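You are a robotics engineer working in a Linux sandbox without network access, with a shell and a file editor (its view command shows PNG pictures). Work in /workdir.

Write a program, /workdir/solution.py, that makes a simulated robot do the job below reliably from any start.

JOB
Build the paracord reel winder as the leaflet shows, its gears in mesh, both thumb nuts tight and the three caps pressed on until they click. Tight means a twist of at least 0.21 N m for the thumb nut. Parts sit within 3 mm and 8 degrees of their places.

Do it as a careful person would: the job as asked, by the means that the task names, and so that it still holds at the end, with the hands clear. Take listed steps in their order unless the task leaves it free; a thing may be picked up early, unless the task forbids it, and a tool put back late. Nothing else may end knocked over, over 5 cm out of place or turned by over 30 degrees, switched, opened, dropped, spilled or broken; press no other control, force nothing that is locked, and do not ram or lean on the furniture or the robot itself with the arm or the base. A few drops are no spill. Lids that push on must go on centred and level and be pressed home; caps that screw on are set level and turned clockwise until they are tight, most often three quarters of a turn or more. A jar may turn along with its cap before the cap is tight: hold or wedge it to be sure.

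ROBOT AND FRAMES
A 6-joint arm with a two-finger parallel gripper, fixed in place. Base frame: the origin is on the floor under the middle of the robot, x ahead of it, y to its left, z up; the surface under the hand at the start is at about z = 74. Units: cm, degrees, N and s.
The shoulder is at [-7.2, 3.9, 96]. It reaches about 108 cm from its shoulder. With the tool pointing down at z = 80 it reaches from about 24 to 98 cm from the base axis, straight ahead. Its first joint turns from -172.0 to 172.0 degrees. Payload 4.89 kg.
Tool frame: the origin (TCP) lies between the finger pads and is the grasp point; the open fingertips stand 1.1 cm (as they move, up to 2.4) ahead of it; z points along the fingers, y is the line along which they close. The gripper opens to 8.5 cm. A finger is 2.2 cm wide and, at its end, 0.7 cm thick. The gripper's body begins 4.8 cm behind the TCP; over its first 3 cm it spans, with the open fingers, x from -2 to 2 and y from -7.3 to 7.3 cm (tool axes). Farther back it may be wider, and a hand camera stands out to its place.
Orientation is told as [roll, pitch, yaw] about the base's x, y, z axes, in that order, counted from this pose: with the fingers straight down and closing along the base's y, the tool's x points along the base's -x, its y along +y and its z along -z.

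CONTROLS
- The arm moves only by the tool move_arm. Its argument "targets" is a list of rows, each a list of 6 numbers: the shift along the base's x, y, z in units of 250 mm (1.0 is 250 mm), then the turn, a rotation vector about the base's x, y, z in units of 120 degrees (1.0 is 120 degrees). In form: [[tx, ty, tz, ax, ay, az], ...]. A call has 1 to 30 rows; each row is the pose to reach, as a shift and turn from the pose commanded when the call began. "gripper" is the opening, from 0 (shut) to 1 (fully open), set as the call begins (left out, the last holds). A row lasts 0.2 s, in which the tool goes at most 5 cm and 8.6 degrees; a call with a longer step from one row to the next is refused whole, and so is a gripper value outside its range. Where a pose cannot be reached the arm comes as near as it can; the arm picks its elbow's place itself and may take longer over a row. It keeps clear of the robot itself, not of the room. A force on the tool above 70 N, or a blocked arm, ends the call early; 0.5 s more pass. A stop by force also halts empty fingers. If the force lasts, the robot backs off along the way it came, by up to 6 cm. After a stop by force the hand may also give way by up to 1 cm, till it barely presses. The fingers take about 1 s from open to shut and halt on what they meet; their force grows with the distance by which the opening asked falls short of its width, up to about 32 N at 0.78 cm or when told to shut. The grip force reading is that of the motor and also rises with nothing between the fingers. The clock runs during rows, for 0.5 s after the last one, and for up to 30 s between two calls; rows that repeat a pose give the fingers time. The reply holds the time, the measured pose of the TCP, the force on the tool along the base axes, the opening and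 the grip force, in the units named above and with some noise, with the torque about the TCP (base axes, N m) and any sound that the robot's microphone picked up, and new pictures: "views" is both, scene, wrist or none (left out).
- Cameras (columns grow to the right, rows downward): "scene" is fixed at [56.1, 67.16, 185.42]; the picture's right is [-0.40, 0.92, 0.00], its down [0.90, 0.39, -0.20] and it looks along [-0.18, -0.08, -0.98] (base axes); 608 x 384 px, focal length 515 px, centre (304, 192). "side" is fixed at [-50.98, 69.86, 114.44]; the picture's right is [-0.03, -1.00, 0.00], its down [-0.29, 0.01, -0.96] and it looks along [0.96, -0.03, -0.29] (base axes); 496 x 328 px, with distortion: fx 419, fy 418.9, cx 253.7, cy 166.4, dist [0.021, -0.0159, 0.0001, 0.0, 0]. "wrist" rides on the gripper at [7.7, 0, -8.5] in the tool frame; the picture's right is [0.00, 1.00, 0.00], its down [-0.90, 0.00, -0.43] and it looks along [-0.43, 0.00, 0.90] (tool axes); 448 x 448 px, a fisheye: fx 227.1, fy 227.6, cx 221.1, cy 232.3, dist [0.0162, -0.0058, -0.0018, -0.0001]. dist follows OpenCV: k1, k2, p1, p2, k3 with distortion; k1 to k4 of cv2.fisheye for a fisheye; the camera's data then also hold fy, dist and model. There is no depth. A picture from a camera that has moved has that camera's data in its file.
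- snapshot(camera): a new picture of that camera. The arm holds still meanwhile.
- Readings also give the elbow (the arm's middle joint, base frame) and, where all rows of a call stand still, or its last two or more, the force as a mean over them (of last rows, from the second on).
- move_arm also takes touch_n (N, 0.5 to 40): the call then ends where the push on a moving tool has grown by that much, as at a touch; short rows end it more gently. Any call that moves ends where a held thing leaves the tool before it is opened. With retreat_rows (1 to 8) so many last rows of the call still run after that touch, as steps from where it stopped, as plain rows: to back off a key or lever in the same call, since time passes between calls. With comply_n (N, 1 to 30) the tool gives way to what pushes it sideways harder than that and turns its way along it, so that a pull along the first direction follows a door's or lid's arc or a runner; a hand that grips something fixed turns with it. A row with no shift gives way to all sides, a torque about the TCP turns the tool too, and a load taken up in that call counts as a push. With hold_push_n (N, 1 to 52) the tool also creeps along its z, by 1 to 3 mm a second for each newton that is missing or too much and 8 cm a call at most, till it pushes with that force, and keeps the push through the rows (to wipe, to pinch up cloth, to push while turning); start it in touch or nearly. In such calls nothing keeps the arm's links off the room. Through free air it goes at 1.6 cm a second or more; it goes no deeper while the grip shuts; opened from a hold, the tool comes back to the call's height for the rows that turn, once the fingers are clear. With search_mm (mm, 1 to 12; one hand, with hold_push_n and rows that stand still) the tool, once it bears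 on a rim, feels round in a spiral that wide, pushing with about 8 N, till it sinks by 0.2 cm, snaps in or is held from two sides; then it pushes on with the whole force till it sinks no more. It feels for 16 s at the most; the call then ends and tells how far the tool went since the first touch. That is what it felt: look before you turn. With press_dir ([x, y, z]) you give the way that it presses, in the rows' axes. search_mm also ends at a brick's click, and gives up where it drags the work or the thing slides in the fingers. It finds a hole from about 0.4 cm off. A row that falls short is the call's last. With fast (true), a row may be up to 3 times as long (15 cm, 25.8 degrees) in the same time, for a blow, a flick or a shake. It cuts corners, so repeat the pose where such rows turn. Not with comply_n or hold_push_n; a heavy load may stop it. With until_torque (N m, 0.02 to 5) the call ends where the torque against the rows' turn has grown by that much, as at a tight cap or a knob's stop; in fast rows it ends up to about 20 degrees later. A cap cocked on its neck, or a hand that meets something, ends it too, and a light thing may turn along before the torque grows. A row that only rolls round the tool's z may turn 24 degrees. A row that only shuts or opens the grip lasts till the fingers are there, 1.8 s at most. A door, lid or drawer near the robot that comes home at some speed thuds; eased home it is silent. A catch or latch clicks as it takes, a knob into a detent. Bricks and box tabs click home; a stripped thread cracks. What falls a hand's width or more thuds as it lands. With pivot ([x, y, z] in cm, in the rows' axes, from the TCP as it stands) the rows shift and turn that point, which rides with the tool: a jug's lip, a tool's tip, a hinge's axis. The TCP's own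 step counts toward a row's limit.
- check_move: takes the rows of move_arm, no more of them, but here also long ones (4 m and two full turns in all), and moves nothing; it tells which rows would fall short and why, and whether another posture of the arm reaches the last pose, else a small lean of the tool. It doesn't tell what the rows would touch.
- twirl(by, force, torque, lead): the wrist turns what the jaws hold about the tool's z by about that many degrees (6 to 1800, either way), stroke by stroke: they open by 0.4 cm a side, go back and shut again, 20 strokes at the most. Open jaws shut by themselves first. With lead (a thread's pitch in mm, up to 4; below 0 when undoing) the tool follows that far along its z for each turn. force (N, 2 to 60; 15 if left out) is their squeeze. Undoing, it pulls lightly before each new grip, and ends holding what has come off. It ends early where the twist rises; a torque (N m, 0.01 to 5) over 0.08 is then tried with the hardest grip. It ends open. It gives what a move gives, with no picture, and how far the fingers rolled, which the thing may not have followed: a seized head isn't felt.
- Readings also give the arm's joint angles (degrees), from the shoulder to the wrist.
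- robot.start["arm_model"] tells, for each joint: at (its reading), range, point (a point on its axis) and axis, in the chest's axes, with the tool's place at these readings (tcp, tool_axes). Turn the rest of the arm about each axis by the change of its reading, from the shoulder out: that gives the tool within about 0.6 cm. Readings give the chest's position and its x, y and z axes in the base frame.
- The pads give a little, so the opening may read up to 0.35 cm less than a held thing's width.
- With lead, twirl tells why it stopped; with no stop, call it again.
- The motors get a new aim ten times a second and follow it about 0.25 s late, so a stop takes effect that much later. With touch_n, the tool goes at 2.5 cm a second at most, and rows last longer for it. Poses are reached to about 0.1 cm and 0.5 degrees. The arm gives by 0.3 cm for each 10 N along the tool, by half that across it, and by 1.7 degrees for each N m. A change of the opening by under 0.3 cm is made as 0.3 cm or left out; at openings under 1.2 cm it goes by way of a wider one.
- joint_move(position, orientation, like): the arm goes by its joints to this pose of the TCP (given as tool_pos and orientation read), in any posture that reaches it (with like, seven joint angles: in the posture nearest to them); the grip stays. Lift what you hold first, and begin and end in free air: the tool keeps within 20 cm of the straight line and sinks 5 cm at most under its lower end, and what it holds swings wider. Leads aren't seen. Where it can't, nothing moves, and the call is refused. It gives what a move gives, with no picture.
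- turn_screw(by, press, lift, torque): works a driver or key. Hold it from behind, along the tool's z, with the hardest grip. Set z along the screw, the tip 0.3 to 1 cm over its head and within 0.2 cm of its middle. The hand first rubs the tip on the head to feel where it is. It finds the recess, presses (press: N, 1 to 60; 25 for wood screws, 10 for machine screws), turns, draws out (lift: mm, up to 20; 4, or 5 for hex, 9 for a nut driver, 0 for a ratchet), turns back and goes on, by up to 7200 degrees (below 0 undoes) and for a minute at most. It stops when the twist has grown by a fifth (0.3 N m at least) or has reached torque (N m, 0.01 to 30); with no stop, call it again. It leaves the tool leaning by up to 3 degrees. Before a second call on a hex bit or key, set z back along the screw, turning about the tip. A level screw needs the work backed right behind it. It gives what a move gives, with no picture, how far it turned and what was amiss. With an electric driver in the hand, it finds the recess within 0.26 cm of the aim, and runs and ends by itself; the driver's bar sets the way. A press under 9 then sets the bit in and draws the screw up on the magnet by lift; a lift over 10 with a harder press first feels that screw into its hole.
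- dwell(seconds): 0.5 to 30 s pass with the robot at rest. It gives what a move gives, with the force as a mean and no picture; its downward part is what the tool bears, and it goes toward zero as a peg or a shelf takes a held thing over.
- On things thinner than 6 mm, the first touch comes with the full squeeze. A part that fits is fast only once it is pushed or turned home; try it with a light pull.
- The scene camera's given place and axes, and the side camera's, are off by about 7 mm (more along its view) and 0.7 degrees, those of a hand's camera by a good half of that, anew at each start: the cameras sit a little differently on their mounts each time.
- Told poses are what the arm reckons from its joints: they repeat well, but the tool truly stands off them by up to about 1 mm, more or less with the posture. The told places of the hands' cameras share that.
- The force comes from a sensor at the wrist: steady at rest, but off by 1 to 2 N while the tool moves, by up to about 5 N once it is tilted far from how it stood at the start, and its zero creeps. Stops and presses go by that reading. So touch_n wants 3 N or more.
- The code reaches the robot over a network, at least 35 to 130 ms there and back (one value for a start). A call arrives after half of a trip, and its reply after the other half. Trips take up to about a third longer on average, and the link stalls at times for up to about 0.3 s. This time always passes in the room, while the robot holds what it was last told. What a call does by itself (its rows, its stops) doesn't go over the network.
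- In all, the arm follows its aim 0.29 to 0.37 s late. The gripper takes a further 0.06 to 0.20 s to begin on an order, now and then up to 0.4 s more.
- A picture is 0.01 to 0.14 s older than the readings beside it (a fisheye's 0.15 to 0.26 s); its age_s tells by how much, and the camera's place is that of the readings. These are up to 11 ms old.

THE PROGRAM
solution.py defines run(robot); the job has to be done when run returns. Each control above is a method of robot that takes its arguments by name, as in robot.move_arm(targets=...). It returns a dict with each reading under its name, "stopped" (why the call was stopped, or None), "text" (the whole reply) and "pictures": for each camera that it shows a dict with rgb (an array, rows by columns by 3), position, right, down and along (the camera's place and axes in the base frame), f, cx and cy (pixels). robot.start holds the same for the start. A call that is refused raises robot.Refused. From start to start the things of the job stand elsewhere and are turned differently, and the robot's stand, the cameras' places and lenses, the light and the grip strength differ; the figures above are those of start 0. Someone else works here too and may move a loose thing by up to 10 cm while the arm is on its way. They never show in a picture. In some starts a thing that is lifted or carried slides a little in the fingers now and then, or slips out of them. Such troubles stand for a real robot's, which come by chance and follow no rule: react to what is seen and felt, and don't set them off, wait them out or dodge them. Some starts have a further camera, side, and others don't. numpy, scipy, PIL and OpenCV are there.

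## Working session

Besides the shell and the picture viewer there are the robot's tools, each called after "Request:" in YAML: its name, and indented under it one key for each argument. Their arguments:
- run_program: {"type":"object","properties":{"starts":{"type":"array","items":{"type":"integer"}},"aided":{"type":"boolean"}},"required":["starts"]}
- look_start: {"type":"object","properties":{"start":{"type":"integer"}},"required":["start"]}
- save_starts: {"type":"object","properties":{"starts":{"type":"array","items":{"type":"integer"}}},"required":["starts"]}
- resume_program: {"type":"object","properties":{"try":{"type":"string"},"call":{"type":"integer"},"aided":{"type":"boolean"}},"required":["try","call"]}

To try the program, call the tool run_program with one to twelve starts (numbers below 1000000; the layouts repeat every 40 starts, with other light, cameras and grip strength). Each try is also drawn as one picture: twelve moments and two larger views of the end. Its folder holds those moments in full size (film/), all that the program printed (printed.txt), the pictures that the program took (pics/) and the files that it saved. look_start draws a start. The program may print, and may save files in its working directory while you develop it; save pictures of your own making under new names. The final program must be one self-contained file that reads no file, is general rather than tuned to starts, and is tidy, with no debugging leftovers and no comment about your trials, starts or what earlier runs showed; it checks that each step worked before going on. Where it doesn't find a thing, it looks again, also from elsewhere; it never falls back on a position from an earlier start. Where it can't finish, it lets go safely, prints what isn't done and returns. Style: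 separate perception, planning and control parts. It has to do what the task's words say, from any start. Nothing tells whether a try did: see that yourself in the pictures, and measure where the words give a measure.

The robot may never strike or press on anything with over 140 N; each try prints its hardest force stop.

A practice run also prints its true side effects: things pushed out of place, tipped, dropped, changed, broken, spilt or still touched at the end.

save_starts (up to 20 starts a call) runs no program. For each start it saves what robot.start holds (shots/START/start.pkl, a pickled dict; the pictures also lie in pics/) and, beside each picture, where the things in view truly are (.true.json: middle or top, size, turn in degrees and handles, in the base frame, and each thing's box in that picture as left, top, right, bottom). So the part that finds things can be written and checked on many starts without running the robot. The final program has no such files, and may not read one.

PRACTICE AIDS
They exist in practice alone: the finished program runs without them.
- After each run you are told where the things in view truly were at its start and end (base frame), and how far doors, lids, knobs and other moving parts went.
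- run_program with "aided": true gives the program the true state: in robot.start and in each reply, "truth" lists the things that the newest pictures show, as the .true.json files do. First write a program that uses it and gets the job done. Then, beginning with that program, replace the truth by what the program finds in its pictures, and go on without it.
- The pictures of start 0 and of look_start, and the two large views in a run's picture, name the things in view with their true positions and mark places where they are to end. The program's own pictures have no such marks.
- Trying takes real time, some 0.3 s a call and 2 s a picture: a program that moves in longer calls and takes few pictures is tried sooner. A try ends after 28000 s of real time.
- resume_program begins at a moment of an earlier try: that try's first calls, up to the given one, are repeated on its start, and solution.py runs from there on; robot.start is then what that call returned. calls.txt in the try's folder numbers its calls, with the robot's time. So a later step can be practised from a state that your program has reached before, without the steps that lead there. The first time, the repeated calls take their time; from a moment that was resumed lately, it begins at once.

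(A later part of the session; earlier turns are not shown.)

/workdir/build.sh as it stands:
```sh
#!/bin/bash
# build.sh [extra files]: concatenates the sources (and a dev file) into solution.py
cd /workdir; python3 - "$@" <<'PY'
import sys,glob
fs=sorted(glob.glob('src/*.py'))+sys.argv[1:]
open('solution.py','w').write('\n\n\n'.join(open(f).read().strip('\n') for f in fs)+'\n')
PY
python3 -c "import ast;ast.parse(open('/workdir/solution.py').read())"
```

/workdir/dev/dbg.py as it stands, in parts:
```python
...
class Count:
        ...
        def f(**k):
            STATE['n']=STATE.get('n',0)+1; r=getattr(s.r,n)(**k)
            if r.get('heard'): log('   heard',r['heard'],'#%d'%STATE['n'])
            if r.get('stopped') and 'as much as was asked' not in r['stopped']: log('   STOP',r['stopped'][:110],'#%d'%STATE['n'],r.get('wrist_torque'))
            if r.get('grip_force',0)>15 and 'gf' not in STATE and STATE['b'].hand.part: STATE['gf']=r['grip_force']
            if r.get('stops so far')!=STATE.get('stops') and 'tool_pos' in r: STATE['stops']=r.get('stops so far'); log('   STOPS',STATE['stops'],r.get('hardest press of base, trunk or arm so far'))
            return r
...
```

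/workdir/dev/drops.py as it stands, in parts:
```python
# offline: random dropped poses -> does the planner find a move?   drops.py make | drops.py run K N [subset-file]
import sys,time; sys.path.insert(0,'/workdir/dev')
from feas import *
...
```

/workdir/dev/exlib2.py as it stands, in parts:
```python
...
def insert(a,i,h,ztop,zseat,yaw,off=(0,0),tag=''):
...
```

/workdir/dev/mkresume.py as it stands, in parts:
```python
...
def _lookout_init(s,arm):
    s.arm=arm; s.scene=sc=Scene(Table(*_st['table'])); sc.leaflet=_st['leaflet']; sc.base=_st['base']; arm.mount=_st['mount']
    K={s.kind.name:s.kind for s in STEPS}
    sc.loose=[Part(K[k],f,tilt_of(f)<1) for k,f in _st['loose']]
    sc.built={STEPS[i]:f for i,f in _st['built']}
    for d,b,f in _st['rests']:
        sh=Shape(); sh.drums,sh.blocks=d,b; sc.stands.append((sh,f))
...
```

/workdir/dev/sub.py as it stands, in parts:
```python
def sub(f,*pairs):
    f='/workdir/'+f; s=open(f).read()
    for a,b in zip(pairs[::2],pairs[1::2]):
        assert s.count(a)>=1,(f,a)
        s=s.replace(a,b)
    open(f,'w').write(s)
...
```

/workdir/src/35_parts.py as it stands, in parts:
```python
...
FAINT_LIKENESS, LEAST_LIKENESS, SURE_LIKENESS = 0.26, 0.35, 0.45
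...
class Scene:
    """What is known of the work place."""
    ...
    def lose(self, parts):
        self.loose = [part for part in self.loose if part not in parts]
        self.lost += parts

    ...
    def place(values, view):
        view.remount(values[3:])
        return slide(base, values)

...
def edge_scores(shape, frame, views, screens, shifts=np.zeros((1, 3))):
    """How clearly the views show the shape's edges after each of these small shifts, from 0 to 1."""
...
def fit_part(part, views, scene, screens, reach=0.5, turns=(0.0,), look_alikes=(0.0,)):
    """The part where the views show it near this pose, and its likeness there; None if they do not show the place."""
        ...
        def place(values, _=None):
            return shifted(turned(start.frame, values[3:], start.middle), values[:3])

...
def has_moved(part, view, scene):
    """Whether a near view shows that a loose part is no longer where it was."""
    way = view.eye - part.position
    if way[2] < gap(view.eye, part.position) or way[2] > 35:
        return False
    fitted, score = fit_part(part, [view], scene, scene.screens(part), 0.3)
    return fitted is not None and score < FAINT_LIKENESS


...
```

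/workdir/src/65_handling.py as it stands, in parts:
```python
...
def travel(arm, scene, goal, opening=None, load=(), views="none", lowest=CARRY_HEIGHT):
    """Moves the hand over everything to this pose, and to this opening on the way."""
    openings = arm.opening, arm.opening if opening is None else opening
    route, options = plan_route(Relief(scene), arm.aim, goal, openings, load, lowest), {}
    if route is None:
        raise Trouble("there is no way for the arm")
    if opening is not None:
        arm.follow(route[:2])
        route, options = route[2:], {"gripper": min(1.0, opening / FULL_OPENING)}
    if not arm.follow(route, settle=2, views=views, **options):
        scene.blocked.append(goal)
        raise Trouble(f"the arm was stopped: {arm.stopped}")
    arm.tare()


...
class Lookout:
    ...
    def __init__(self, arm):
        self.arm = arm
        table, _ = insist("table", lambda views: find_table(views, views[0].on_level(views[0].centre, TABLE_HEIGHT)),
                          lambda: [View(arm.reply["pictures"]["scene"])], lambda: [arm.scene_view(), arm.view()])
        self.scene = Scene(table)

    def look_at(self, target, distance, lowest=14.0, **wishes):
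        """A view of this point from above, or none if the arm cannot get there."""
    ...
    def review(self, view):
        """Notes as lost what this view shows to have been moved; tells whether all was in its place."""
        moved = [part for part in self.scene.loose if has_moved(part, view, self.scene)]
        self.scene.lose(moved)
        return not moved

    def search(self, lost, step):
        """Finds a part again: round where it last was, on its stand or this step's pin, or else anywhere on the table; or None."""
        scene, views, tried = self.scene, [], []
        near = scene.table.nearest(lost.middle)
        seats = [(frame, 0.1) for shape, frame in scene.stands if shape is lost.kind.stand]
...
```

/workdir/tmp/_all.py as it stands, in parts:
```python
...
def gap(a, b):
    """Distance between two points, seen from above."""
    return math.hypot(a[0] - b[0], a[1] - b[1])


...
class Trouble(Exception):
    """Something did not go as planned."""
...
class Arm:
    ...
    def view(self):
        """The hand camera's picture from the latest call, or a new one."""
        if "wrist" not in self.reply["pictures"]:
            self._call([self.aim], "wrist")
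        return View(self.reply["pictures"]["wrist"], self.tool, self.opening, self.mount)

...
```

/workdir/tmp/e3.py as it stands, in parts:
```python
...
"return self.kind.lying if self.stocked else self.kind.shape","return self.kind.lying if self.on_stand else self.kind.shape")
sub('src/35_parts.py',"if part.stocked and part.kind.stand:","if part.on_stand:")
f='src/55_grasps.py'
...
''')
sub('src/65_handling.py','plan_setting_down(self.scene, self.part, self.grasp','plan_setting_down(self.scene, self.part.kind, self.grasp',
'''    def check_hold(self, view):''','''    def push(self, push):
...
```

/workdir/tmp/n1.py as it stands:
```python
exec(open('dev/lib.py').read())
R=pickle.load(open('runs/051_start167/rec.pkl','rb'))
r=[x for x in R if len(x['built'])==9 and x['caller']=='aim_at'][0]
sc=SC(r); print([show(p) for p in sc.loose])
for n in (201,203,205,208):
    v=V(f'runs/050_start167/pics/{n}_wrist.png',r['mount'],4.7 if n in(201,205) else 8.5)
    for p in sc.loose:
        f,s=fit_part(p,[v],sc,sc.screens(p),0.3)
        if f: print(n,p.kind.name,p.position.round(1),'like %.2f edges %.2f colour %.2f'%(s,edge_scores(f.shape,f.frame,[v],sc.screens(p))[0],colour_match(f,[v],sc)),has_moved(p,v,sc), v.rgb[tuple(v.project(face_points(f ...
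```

```bash
cd /workdir && python3 - <<'E'
import sys; sys.path.insert(0,'/workdir/dev')
from sub import sub,between
sub('src/35_parts.py',
'''    """Whether a near view shows that a loose part is no longer where it was."""
    way = view.eye - part.position
    if way[2] < gap(view.eye, part.position) or way[2] > 35:
        return False
    fitted, score = fit_part(part, [view], scene, scene.screens(part), 0.3)
    return fitted is not None and score < FAINT_LIKENESS
''','''    """Whether a near view shows that a loose part is no longer where it was; clear edges outweigh a doubtful colour."""
    way, screens = view.eye - part.position, scene.screens(part)
    if way[2] < gap(view.eye, part.position) or way[2] > 35:
        return False
    fitted, score = fit_part(part, [view], scene, screens, 0.3)
    return fitted is not None and score < FAINT_LIKENESS and edge_scores(fitted.shape, fitted.frame, [view], screens)[0] < SURE_LIKENESS
''')
sub('src/65_handling.py',
'''        self.scene = Scene(table)
''','''        self.scene = Scene(table)
        self.missed = []     # places from which a part has seemed to be gone
''',
'''        """Notes as lost what this view shows to have been moved; tells whether all was in its place."""
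        moved = [part for part in self.scene.loose if has_moved(part, view, self.scene)]
        self.scene.lose(moved)
''','''        """Notes as lost what this view shows to have been moved; tells whether all was in its place.

        A part that has been found again where it was missed is trusted to be there.
        """
        moved = [part for part in self.scene.loose
                 if all(gap(part.position, place) > 0.4 for place in self.missed) and has_moved(part, view, self.scene)]
        self.missed += [part.position for part in moved]
        self.scene.lose(moved)
''',
'''    if route is None:
        raise Trouble("there is no way for the arm")
''','''    if route is None:
        scene.blocked.append(goal)
        raise Trouble("there is no way for the arm")
''')
sub('dev/mkresume.py',"s.arm=arm; s.scene","s.arm=arm; s.missed=[]; s.scene")
E
grep -n "def position" -B1 -A3 src/25_kit.py; OMP_NUM_THREADS=1 python3 tmp/n1.py | grep guide; sed -n 120,215p src/50_planning.py
```

```text
213-    @property
214:    def position(self):
215-        return self.frame[:3, 3]
216-
217-    @property
['reel[64.36 40.42 73.98]/35/t0', 'crank[56.22 46.35 73.98]/-156/t0', 'cord guide[74.1  45.13 74.43]/134/t0', 'thumb nut[69.96 50.2  73.98]/0/t0', 'thumb nut[54.88 34.95 73.98]/0/t0', 'cap[67.43 56.37 73.98]/0/t0', 'cap[84.02 43.1  73.98]/0/t0', 'cap[68.76 35.52 73.98]/0/t0']
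201 cord guide [74.1 45.1 74.4] like 0.19 edges 0.66 colour 0.08 False [131  89  40]
203 cord guide [74.1 45.1 74.4] like 0.53 edges 0.62 colour 0.72 False [170 123  71]
205 cord guide [74.1 45.1 74.4] like 0.20 edges 0.66 colour 0.10 False [133  89  41]
208 cord guide [74.1 45.1 74.4] like 0.53 edges 0.64 colour 0.70 False [172 125  72]
    """Poses in small steps from start to goal, with the tool turning by `turn` about the vertical."""
    yaw, lean = yaw_of(start), lean_of(start)
    count = 1 + int(max(gap(start[:3, 3], goal[:3, 3]) / 2.0, abs(turn) / 7.0, abs(lean_of(goal) - lean) / 5.0))
    between = [pose(start[:3, 3] + share * (goal[:3, 3] - start[:3, 3]),
                    tool_axes(yaw + share * turn, lean + share * (lean_of(goal) - lean)))
               for share in np.arange(1, count) / count]
    return [start, *between, goal]


def arch(relief, poses, points, margin, lowest):
    """The same way, rising no earlier and staying up no longer than these points of the hand need."""
    needed = []
    for tool in poses:
        placed = carry(tool, points)
        needed.append(tool[2, 3] + max(relief.lift_needed(placed, margin) + 0.8 + margin, lowest - placed[:, 2].min()))
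    needed = np.pad(needed, 1, "edge")
    needed = np.r_[poses[0][2, 3], np.maximum(np.maximum(needed[:-2], needed[2:]), needed[1:-1]), poses[-1][2, 3]]
    heights = np.minimum(np.maximum.accumulate(needed), np.maximum.accumulate(needed[::-1])[::-1])
    return [shifted(tool, (z - tool[2, 3]) * UP) for tool, z in zip([poses[0], *poses, poses[-1]], heights)]


def courses(start, goal, hub=None):
    """Level ways from start to goal, the plainest first: straight, or by a place towards the hub where the tool turns."""
    middle = (start[:3, 3] + goal[:3, 3]) / 2
    short = wrap(yaw_of(goal) - yaw_of(start))
    turns = short, short - math.copysign(360, short)
    for turn in turns:
        yield blend(start, goal, turn)
    for via, turn in itertools.product(() if hub is None else (middle, (middle + hub) / 2, hub), turns):
        for before, after in ((0.0, 1.0), (0.5, 0.5), (0.0, 0.0), (1.0, 1.0)):
            first, second = (pose(via, tool_axes(yaw_of(start) + share * turn, lean_of(end) * (before != after)))
                             for share, end in ((before, start), (after, goal)))
            yield (blend(start, first, before * turn) + blend(first, second, (after - before) * turn)
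                   + blend(second, goal, (1 - after) * turn))


def stopovers(relief, ends, opening, count=40):
    """Roomy poses over the table, scattered ever more widely round the ends of a way."""
    random = np.random.default_rng(0)
    for spread, end in itertools.product(np.linspace(0.2, 1.0, count), ends):
        place = relief.table.nearest(end[:3, 3] + spread * random.normal(0.0, 20.0, 3)) + random.uniform(10.0, 20.0) * UP
        lean = np.clip(lean_of(end) + spread * random.normal(0.0, 30.0), -45.0, 45.0)
        tool = pose(place, tool_axes(yaw_of(end) + spread * random.normal(0.0, 90.0), lean))
        if relief.crowding(shifted(tool, -4.0 * UP), opening) < math.inf and relief.arm_room(tool, opening) > 2.0:
            yield tool


def detour(start, goal, stops, link):
    """A way from start to goal by two of these poses, or None; link(a, b) gives a direct way, or None."""
    outward = [way for stop in stops if (way := link(start, stop))]
    inward = [way for stop in stops if (way := link(stop, goal))]
    pairs = sorted(itertools.product(outward, inward), key=lambda ways: len(ways[0]) + len(ways[1]) + gap(ways[0][-1][:3, 3], ways[1][0][:3, 3]) / 2)
    return next((first + middle + last for first, last in pairs[:100] if (middle := link(first[-1], last[0]))), None)


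def plan_route(relief, start, goal, openings, load=(), lowest=0.0):
    """A way for the tool over everything, while its opening goes from one value to another.

    load: points of a held part in the tool frame.  lowest: the least height over the table on the way.
    """
    points = np.vstack([gripper_points(opening) for opening in np.unique(np.linspace(*openings, 3).round(1))] + [*load])
    hub = carry(relief.table.frame, (0, 6 - relief.table.half[1], 0))
    hub[2] = min(start[2, 3], goal[2, 3])
    at_start, at_goal = (relief.arm_room(tool, max(openings)) for tool in (start, goal))
    least_room = min(2.0, at_goal, at_start if at_start > -10.0 else 0.0) - 0.3

    def link(first, last, by=None, margin=FAIR, floor=lowest):
        for poses in courses(first, last, by):
            route = arch(relief, poses, points, margin, relief.table.z + floor)
            checked = route[1:] if at_start > -10.0 else [tool for tool in route if gap(tool[:3, 3], start[:3, 3]) > 8.0]
            if all(relief.arm_room(tool, max(openings)) >= max(least_room, -10.0) for tool in checked):
                return route
        return None

    return (link(start, goal, hub, AMPLE) or link(start, goal, hub)
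            or detour(start, goal, list(stopovers(relief, (start, goal), max(openings))), link)
            or link(start, goal, hub, BARE) or link(start, goal, hub, BARE, 0.0))


def plan_look(relief, tool, target, distance, lowest, screens=(), yaw=None, lean=0.0):
    """A pose near this one from which the hand camera looks down at the target."""
    options = []
    for trial_yaw, trial_lean, aside in itertools.product(range(0, 360, 15), (-35, -20, -10, 0, 10, 20, 35), (10, -10, 28)):
        axes = tool_axes(trial_yaw, trial_lean)
        eye = target - distance * tool_axes(trial_yaw, trial_lean + aside)[:, 2]
        turn = abs(wrap(trial_yaw - (yaw_of(tool) if yaw is None else yaw)))
        cost = abs(trial_lean + aside - lean) / 10 + abs(aside - 10) / 15 + abs(trial_lean) / 40 + turn / (90 if yaw is None else 15)
        options.append((cost, pose(eye - axes @ CAMERA_IN_TOOL, axes), eye))
    for _, look, eye in sorted(options, key=lambda option: option[0]):
        look = shifted(look, max(0.0, relief.table.z + lowest - look[2, 3]) * UP)
        hidden = any(shape.hides(carry(inverse(frame), eye), carry(inverse(frame), target), 0.0) for shape, frame in screens)
        if not hidden and relief.crowding(shifted(look, -2.0 * UP), FULL_OPENING) < math.inf \
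                and relief.arm_room(look, FULL_OPENING) > 3.0:
            return look
    return None
```

```bash
cd /workdir && cp -r src bak/src_052 && ./build.sh dev/dbg.py && python3 - <<'E'
import cv2,glob,numpy as np
fs=sorted(glob.glob('runs/050_start170/pics/*_wrist.png'))
print(len(fs))
sel=fs[52:]
ims=[cv2.resize(cv2.putText(cv2.imread(f),f.split('/')[-1][:3],(5,40),0,1.4,(0,255,0),3),(150,150),interpolation=cv2.INTER_AREA) for f in sel][:120]
ims+= [ims[0]*0]*(-len(ims)%12)
cv2.imwrite('tmp/m170.png',np.vstack([np.hstack(ims[i:i+12]) for i in range(0,len(ims),12)]))
E
```

```text
180
```

View /workdir/tmp/m170.png

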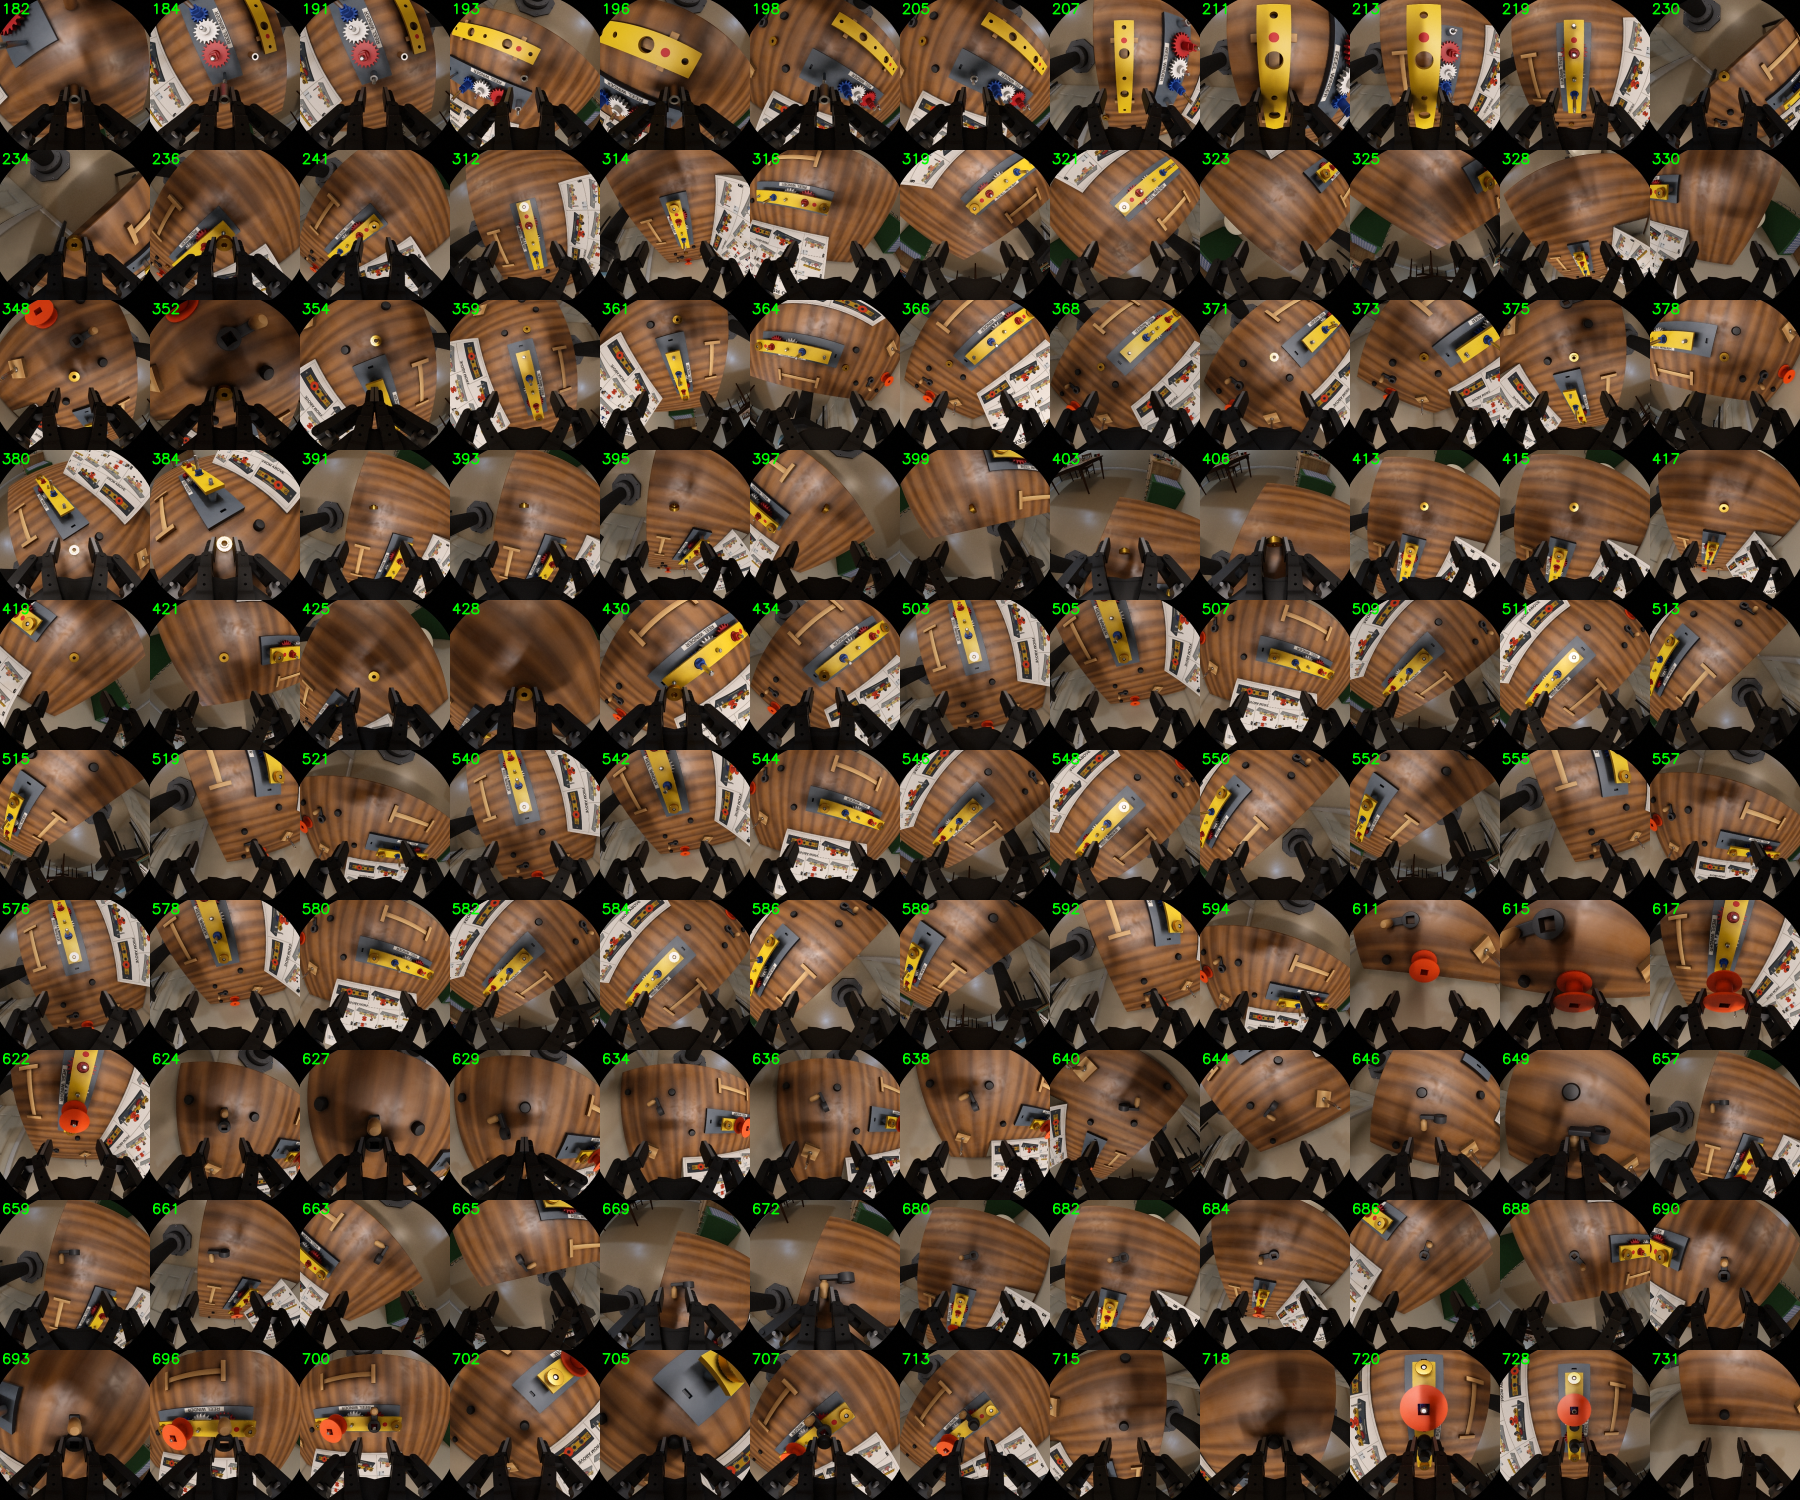

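Request:
run_program:
  starts: [170,212,173,174,175,177,178,179]

```text
start 170: the program ran to its end; ended at 1450 s after 550 calls; force stops 0; side effects: none; picture: runs/052_start170/film.png
truly, at the start (base frame, cm): winder base middle [48.0, 54.8, 79.4], turned -45.0 degrees; shaft bush middle [8.2, 67.7, 74.4], turned -92.0 degrees; large gear middle [32.8, 84.8, 76.3], turned 34.0 degrees; shaft bush middle [25.6, 50.2, 74.4], turned -163.0 degrees; middle gear middle [26.1, 62.2, 75.2], turned 160.0 degrees; shaft bush middle [41.6, 72.4, 74.4], turned -103.0 degrees; small gear middle [25.5, 74.4, 76.3], turned 80.0 degrees; pillar middle [29.1, 69.4, 75.7], turned -156.0 degrees; pillar middle [34.5, 56.6, 75.7], turned 125.0 degrees; bridge plate middle [39.3, 44.2, 75.6], turned -45.0 degrees; crank middle [67.0, 25.4, 76.0], turned 55.0 degrees; winder reel middle [77.2, 22.8, 76.0], turned -46.0 degrees; cord guide middle [81.9, 37.8, 78.9], turned -69.0 degrees; shaft cap middle [60.4, 28.9, 74.7], turned 40.0 degrees; shaft cap middle [65.1, 43.6, 74.7], turned -71.0 degrees; shaft cap middle [70.7, 16.1, 74.7], turned -169.0 degrees
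truly, at the end (base frame, cm): winder base middle [47.9, 54.9, 79.4], turned -46.0 degrees; shaft bush middle [50.0, 52.8, 75.8], turned -85.0 degrees; large gear middle [42.9, 60.2, 78.6], turned 45.0 degrees; shaft bush middle [46.9, 56.0, 75.8], turned -161.0 degrees; middle gear middle [46.9, 56.0, 77.5], turned 165.0 degrees; shaft bush middle [42.8, 60.2, 75.8], turned -99.0 degrees; small gear middle [50.1, 52.8, 78.6], turned 44.0 degrees; pillar middle [38.8, 64.2, 77.1], turned -151.0 degrees; pillar middle [54.5, 48.2, 77.1], turned 129.0 degrees; bridge plate middle [46.8, 56.2, 79.2], turned -46.0 degrees; crank middle [41.7, 59.0, 81.8], turned 44.0 degrees; winder reel middle [50.0, 52.8, 81.8], turned -46.0 degrees; cord guide middle [57.4, 45.3, 78.8], turned -45.0 degrees; shaft cap middle [46.8, 56.0, 80.7], turned 26.0 degrees; shaft cap middle [42.8, 60.2, 82.1], turned -66.0 degrees; shaft cap middle [50.0, 52.8, 84.7], turned -143.0 degrees
grip 21.0 done 17 sim 1450 real 977 calls 550 middle gear has slid in fingers#95; set_down; middle0; large gear has slid in fingers#131; set_down; large0; rub_round; rub_round; thumb nut is not down and tight#375; thumb0; rub_round; thumb nut is not down and tight#410; thumb0; rub_round; part has slipped#489; cap0

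start 212: the program ran to its end; ended at 1049 s after 396 calls; force stops 0; side effects: none; picture: runs/052_start212/film.png
truly, at the start (base frame, cm): winder base middle [24.4, -51.9, 79.4], turned 32.0 degrees; shaft bush middle [63.0, -29.7, 74.4], turned -164.0 degrees; large gear middle [39.8, -26.7, 76.3], turned 47.0 degrees; shaft bush middle [52.1, -12.4, 74.4], turned -18.0 degrees; middle gear middle [47.0, -18.9, 75.2], turned 48.0 degrees; shaft bush middle [25.4, -22.7, 74.4], turned -112.0 degrees; small gear middle [38.7, -16.3, 76.3], turned 130.0 degrees; pillar middle [31.2, -20.2, 75.7], turned -6.0 degrees; pillar middle [48.5, -41.1, 75.7], turned 105.0 degrees; bridge plate middle [20.5, -37.0, 75.6], turned -129.0 degrees; crank middle [4.8, -46.1, 76.0], turned 151.0 degrees; winder reel middle [6.5, -68.8, 76.0], turned 1.0 degrees; cord guide middle [18.2, -83.6, 78.9], turned -161.0 degrees; shaft cap middle [-1.1, -61.6, 74.7], turned 101.0 degrees; shaft cap middle [0.0, -55.7, 74.7], turned -81.0 degrees; shaft cap middle [-5.6, -57.4, 74.7], turned -162.0 degrees
truly, at the end (base frame, cm): winder base middle [24.4, -51.8, 79.4], turned 32.0 degrees; shaft bush middle [23.1, -52.7, 75.8], turned -161.0 degrees; large gear middle [18.2, -55.8, 78.6], turned 33.0 degrees; shaft bush middle [18.2, -55.8, 75.8], turned -15.0 degrees; middle gear middle [23.1, -52.7, 77.5], turned 42.0 degrees; shaft bush middle [26.9, -50.2, 75.8], turned -107.0 degrees; small gear middle [26.9, -50.3, 78.6], turned 123.0 degrees; pillar middle [32.4, -46.7, 77.1], turned -3.0 degrees; pillar middle [13.5, -58.8, 77.1], turned 108.0 degrees; bridge plate middle [23.0, -52.8, 79.2], turned 32.0 degrees; crank middle [19.0, -57.1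, 81.8], turned 123.0 degrees; winder reel middle [26.9, -50.2, 81.8], turned 31.0 degrees; cord guide middle [35.7, -44.7, 78.8], turned -148.0 degrees; shaft cap middle [18.2, -55.8, 82.1], turned 73.0 degrees; shaft cap middle [23.1, -52.7, 80.7], turned -159.0 degrees; shaft cap middle [26.9, -50.2, 84.7], turned -160.0 degrees
grip 36.0 done 17 sim 1049 real 705 calls 396 fingers did not close on thumb nut#243; thumb0

start 173: the program ran to its end; ended at 1023 s after 394 calls; force stops 0; side effects: none; picture: runs/052_start173/film.png
truly, at the start (base frame, cm): winder base middle [48.4, 48.9, 79.4], turned -49.0 degrees; shaft bush middle [12.2, 60.9, 74.4], turned -19.0 degrees; large gear middle [19.7, 64.6, 76.3], turned 64.0 degrees; shaft bush middle [9.0, 63.7, 74.4], turned 32.0 degrees; middle gear middle [28.0, 69.7, 75.2], turned 115.0 degrees; shaft bush middle [33.9, 48.1, 74.4], turned -74.0 degrees; small gear middle [11.2, 74.5, 76.3], turned 131.0 degrees; pillar middle [34.8, 63.5, 75.7], turned 148.0 degrees; pillar middle [26.1, 76.7, 75.7], turned 49.0 degrees; bridge plate middle [32.2, 37.7, 75.6], turned -57.0 degrees; crank middle [20.9, 53.6, 76.0], turned -155.0 degrees; winder reel middle [69.0, 16.5, 76.0], turned -127.0 degrees; cord guide middle [68.9, 28.7, 78.9], turned -64.0 degrees; shaft cap middle [52.0, 21.3, 74.7], turned 140.0 degrees; shaft cap middle [60.8, 31.8, 74.7], turned 60.0 degrees; shaft cap middle [55.7, 28.8, 74.7], turned 104.0 degrees
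truly, at the end (base frame, cm): winder base middle [48.4, 48.9, 79.4], turned -49.0 degrees; shaft bush middle [47.4, 50.1, 75.8], turned -19.0 degrees; large gear middle [43.6, 54.5, 78.6], turned 41.0 degrees; shaft bush middle [43.6, 54.5, 75.8], turned 33.0 degrees; middle gear middle [47.4, 50.1, 77.5], turned 121.0 degrees; shaft bush middle [50.4, 46.7, 75.8], turned -82.0 degrees; small gear middle [50.4, 46.7, 78.6], turned 130.0 degrees; pillar middle [39.9, 58.8, 77.1], turned 148.0 degrees; pillar middle [54.6, 41.8, 77.1], turned 50.0 degrees; bridge plate middle [47.3, 50.3, 79.2], turned -49.0 degrees; crank middle [42.4, 53.4, 81.8], turned 41.0 degrees; winder reel middle [50.4, 46.8, 81.8], turned -140.0 degrees; cord guide middle [57.2, 38.7, 78.8], turned -49.0 degrees; shaft cap middle [43.6, 54.5, 82.1], turned 141.0 degrees; shaft cap middle [50.4, 46.7, 84.7], turned 60.0 degrees; shaft cap middle [47.4, 50.1, 80.7], turned 104.0 degrees
grip 29.5 done 17 sim 1023 real 665 calls 394 fingers did not close on small gear#81; small0

start 174: the program ran to its end; ended at 1097 s after 410 calls; force stops 0; side effects: none; picture: runs/052_start174/film.png
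truly, at the start (base frame, cm): winder base middle [63.3, 25.3, 79.4], turned 134.0 degrees; shaft bush middle [29.6, 49.3, 74.4], turned 16.0 degrees; large gear middle [36.9, 33.8, 76.3], turned 93.0 degrees; shaft bush middle [60.5, 38.5, 74.4], turned -72.0 degrees; middle gear middle [55.6, 64.5, 75.2], turned -131.0 degrees; shaft bush middle [40.4, 40.5, 74.4], turned 47.0 degrees; small gear middle [43.1, 60.5, 76.3], turned -132.0 degrees; pillar middle [49.7, 24.8, 75.7], turned -76.0 degrees; pillar middle [47.9, 48.2, 75.7], turned 56.0 degrees; bridge plate middle [48.9, 11.1, 75.6], turned -40.0 degrees; crank middle [79.7, -10.3, 76.0], turned -94.0 degrees; winder reel middle [78.7, 2.0, 76.0], turned -81.0 degrees; cord guide middle [91.2, -1.5, 78.9], turned -42.0 degrees; shaft cap middle [73.8, -13.6, 74.7], turned -163.0 degrees; shaft cap middle [87.8, 5.7, 74.7], turned 70.0 degrees; shaft cap middle [70.5, 5.1, 74.7], turned 110.0 degrees
truly, at the end (base frame, cm): winder base middle [63.3, 25.3, 79.4], turned 134.0 degrees; shaft bush middle [68.4, 20.0, 75.8], turned 20.0 degrees; large gear middle [68.3, 20.0, 78.6], turned 134.0 degrees; shaft bush middle [61.2, 27.5, 75.8], turned -67.0 degrees; middle gear middle [64.4, 24.1, 77.5], turned -136.0 degrees; shaft bush middle [64.4, 24.2, 75.8], turned 51.0 degrees; small gear middle [61.2, 27.4, 78.6], turned -137.0 degrees; pillar middle [72.3, 16.0, 77.1], turned -72.0 degrees; pillar middle [56.7, 32.0, 77.1], turned 60.0 degrees; bridge plate middle [64.5, 24.1, 79.2], turned 134.0 degrees; crank middle [69.5, 21.1, 81.8], turned -136.0 degrees; winder reel middle [61.2, 27.5, 81.8], turned -45.0 degrees; cord guide middle [53.9, 34.9, 78.8], turned -44.0 degrees; shaft cap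 middle [61.2, 27.5, 84.7], turned -159.0 degrees; shaft cap middle [68.4, 20.0, 82.1], turned 74.0 degrees; shaft cap middle [64.4, 24.2, 80.7], turned 114.0 degrees
grip 38.7 done 17 sim 1097 real 731 calls 410 large0; part has slipped#328; crank0

start 175: the program ran to its end; ended at 1183 s after 444 calls; force stops 0; side effects: none; picture: runs/052_start175/film.png
truly, at the start (base frame, cm): winder base middle [52.6, 51.3, 79.4], turned -54.0 degrees; shaft bush middle [18.2, 60.4, 74.4], turned 23.0 degrees; large gear middle [24.2, 71.3, 76.3], turned 64.0 degrees; shaft bush middle [43.1, 68.0, 74.4], turned -116.0 degrees; middle gear middle [10.6, 71.6, 75.2], turned -140.0 degrees; shaft bush middle [36.9, 51.9, 74.4], turned 72.0 degrees; small gear middle [30.3, 77.8, 76.3], turned 31.0 degrees; pillar middle [14.7, 55.7, 75.7], turned -123.0 degrees; pillar middle [21.5, 56.0, 75.7], turned 45.0 degrees; bridge plate middle [34.8, 40.2, 75.6], turned -34.0 degrees; crank middle [30.4, 58.3, 76.0], turned 47.0 degrees; winder reel middle [57.5, 27.3, 76.0], turned 67.0 degrees; cord guide middle [69.7, 25.5, 78.9], turned -32.0 degrees; shaft cap middle [86.3, 46.6, 74.7], turned -150.0 degrees; shaft cap middle [74.0, 19.2, 74.7], turned -43.0 degrees; shaft cap middle [51.0, 38.9, 74.7], turned 137.0 degrees
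truly, at the end (base frame, cm): winder base middle [52.6, 51.3, 79.4], turned -54.0 degrees; shaft bush middle [48.3, 57.2, 75.8], turned 19.0 degrees; large gear middle [48.2, 57.2, 78.6], turned 36.0 degrees; shaft bush middle [54.3, 48.8, 75.8], turned -111.0 degrees; middle gear middle [51.6, 52.6, 77.5], turned -143.0 degrees; shaft bush middle [51.6, 52.6, 75.8], turned 69.0 degrees; small gear middle [54.3, 48.9, 78.6], turned 34.0 degrees; pillar middle [58.1, 43.7, 77.1], turned -127.0 degrees; pillar middle [44.9, 61.7, 77.1], turned 41.0 degrees; bridge plate middle [51.6, 52.8, 79.2], turned -54.0 degrees; crank middle [46.9, 56.2, 81.8], turned 36.0 degrees; winder reel middle [54.3, 48.9, 81.8], turned 36.0 degrees; cord guide middle [60.5, 40.4, 78.8], turned -53.0 degrees; shaft cap middle [51.6, 52.5, 80.7], turned 77.0 degrees; shaft cap middle [54.3, 48.9, 84.7], turned -56.0 degrees; shaft cap middle [48.2, 57.2, 82.1], turned 131.0 degrees
grip 21.5 done 17 sim 1183 real 812 calls 444 crank0; bridge plate has slid in fingers#148; set_down; bridge0; rub_round; rub_round; part has slipped#386; cap0

start 177: the program ran to its end; ended at 1003 s after 386 calls; force stops 0; side effects: none; picture: runs/052_start177/film.png
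truly, at the start (base frame, cm): winder base middle [53.8, 58.9, 79.4], turned -41.0 degrees; shaft bush middle [40.7, 86.7, 74.4], turned 23.0 degrees; large gear middle [18.2, 78.2, 76.3], turned 84.0 degrees; shaft bush middle [29.7, 64.3, 74.4], turned 133.0 degrees; middle gear middle [34.1, 72.2, 75.2], turned 159.0 degrees; shaft bush middle [20.7, 58.2, 74.4], turned -126.0 degrees; small gear middle [30.3, 86.8, 76.3], turned -114.0 degrees; pillar middle [19.1, 62.0, 75.7], turned 99.0 degrees; pillar middle [26.6, 55.5, 75.7], turned 23.0 degrees; bridge plate middle [42.3, 54.2, 75.6], turned -48.0 degrees; crank middle [40.2, 40.8, 76.0], turned 41.0 degrees; winder reel middle [79.1, 39.5, 76.0], turned -60.0 degrees; cord guide middle [69.7, 35.9, 78.9], turned -70.0 degrees; shaft cap middle [48.2, 34.4, 74.7], turned -132.0 degrees; shaft cap middle [44.9, 37.8, 74.7], turned 28.0 degrees; shaft cap middle [54.0, 37.4, 74.7], turned -102.0 degrees
truly, at the end (base frame, cm): winder base middle [53.8, 58.9, 79.4], turned -41.0 degrees; shaft bush middle [56.0, 57.0, 75.8], turned 52.0 degrees; large gear middle [48.2, 63.6, 78.6], turned 49.0 degrees; shaft bush middle [52.6, 60.0, 75.8], turned 133.0 degrees; middle gear middle [52.6, 59.9, 77.5], turned 150.0 degrees; shaft bush middle [48.2, 63.7, 75.8], turned -126.0 degrees; small gear middle [56.1, 57.0, 78.6], turned -130.0 degrees; pillar middle [61.0, 52.7, 77.1], turned 99.0 degrees; pillar middle [44.0, 67.3, 77.1], turned 22.0 degrees; bridge plate middle [52.5, 60.1, 79.2], turned -41.0 degrees; crank middle [47.2, 62.4, 81.8], turned 49.0 degrees; winder reel middle [56.1, 57.0, 81.8], turned -40.0 degrees; cord guide middle [64.0, 50.2, 78.8], turned -41.0 degrees; shaft cap middle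 [56.1, 56.9, 84.7], turned -132.0 degrees; shaft cap middle [52.6, 59.9, 80.7], turned 27.0 degrees; shaft cap middle [48.2, 63.7, 82.1], turned -103.0 degrees
grip 33.8 done 17 sim 1003 real 668 calls 386

start 178: the program ran to its end; ended at 1214 s after 456 calls; force stops 0; side effects: none; picture: runs/052_start178/film.png
truly, at the start (base frame, cm): winder base middle [74.9, 10.0, 79.4], turned -86.0 degrees; shaft bush middle [68.8, 46.5, 74.4], turned -1.0 degrees; large gear middle [62.5, 23.4, 76.3], turned -75.0 degrees; shaft bush middle [48.8, 25.5, 74.4], turned 90.0 degrees; middle gear middle [86.3, 49.1, 75.2], turned 135.0 degrees; shaft bush middle [74.7, 32.8, 74.4], turned 169.0 degrees; small gear middle [61.0, 35.1, 76.3], turned -86.0 degrees; pillar middle [62.3, 41.6, 75.7], turned -38.0 degrees; pillar middle [70.4, 33.5, 75.7], turned -109.0 degrees; bridge plate middle [52.6, 9.1, 75.6], turned -96.0 degrees; crank middle [62.1, 3.8, 76.0], turned -71.0 degrees; winder reel middle [53.3, -17.8, 76.0], turned -29.0 degrees; cord guide middle [86.9, -26.7, 78.9], turned -118.0 degrees; shaft cap middle [51.8, -8.1, 74.7], turned 76.0 degrees; shaft cap middle [61.4, 11.9, 74.7], turned -119.0 degrees; shaft cap middle [76.6, -17.8, 74.7], turned -117.0 degrees
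truly, at the end (base frame, cm): winder base middle [74.9, 10.0, 79.4], turned -87.0 degrees; shaft bush middle [74.4, 17.3, 75.8], turned 3.0 degrees; large gear middle [74.5, 17.4, 78.6], turned -87.0 degrees; shaft bush middle [74.8, 11.6, 75.8], turned 94.0 degrees; middle gear middle [74.8, 11.6, 77.5], turned 143.0 degrees; shaft bush middle [75.0, 7.0, 75.8], turned 172.0 degrees; small gear middle [75.1, 7.0, 78.6], turned -87.0 degrees; pillar middle [74.2, 23.0, 77.1], turned -34.0 degrees; pillar middle [75.5, 0.6, 77.1], turned -106.0 degrees; bridge plate middle [74.8, 11.8, 79.2], turned -87.0 degrees; crank middle [72.9, 17.3, 81.8], turned 3.0 degrees; winder reel middle [75.1, 7.1, 81.8], turned 5.0 degrees; cord guide middle [75.7, -3.4, 78.8], turned -86.0 degrees; shaft cap middle [75.1, 7.0, 84.7], turned 80.0 degrees; shaft cap middle [74.4, 17.4, 82.1], turned -116.0 degrees; shaft cap middle [74.8, 11.6, 80.7], turned -114.0 degrees
grip 43.1 done 17 sim 1214 real 858 calls 456 bridge plate has slid in fingers#145; set_down; bridge0; feel_round; feel_round; bridge plate does not go into its place#184; set_down; bridge0

start 179: the program ran to its end; ended at 993 s after 389 calls; force stops 0; side effects: none; picture: runs/052_start179/film.png
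truly, at the start (base frame, cm): winder base middle [45.6, 62.2, 79.4], turned -44.0 degrees; shaft bush middle [9.8, 85.6, 74.4], turned 43.0 degrees; large gear middle [29.4, 78.6, 76.3], turned -59.0 degrees; shaft bush middle [26.0, 60.2, 74.4], turned -164.0 degrees; middle gear middle [12.6, 73.9, 75.2], turned 87.0 degrees; shaft bush middle [16.5, 80.1, 74.4], turned 102.0 degrees; small gear middle [0.3, 73.7, 76.3], turned -82.0 degrees; pillar middle [20.2, 86.4, 75.7], turned -91.0 degrees; pillar middle [22.3, 66.9, 75.7], turned 32.0 degrees; bridge plate middle [27.2, 48.5, 75.6], turned -42.0 degrees; crank middle [43.6, 50.1, 76.0], turned -134.0 degrees; winder reel middle [57.7, 42.7, 76.0], turned -94.0 degrees; cord guide middle [69.8, 34.1, 78.9], turned -56.0 degrees; shaft cap middle [50.6, 23.0, 74.7], turned 60.0 degrees; shaft cap middle [73.0, 45.2, 74.7], turned 59.0 degrees; shaft cap middle [58.1, 31.4, 74.7], turned -61.0 degrees
truly, at the end (base frame, cm): winder base middle [45.6, 62.2, 79.4], turned -44.0 degrees; shaft bush middle [40.3, 67.3, 75.8], turned 40.0 degrees; large gear middle [40.3, 67.2, 78.6], turned -43.0 degrees; shaft bush middle [47.8, 60.1, 75.8], turned -173.0 degrees; middle gear middle [44.5, 63.3, 77.5], turned 87.0 degrees; shaft bush middle [44.5, 63.3, 75.8], turned 98.0 degrees; small gear middle [47.8, 60.1, 78.6], turned -42.0 degrees; pillar middle [36.2, 71.1, 77.1], turned -95.0 degrees; pillar middle [52.5, 55.7, 77.1], turned 28.0 degrees; bridge plate middle [44.3, 63.4, 79.2], turned -44.0 degrees; crank middle [39.2, 66.0, 81.8], turned 47.0 degrees; winder reel middle [47.8, 60.1, 81.8], turned -131.0 degrees; cord guide middle [55.4, 52.9, 78.8], turned -43.0 degrees; shaft cap middle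 [40.3, 67.3, 82.1], turned 57.0 degrees; shaft cap middle [47.8, 60.1, 84.7], turned 45.0 degrees; shaft cap middle [44.5, 63.3, 80.7], turned -64.0 degrees
grip 24.2 done 17 sim 993 real 653 calls 389
```

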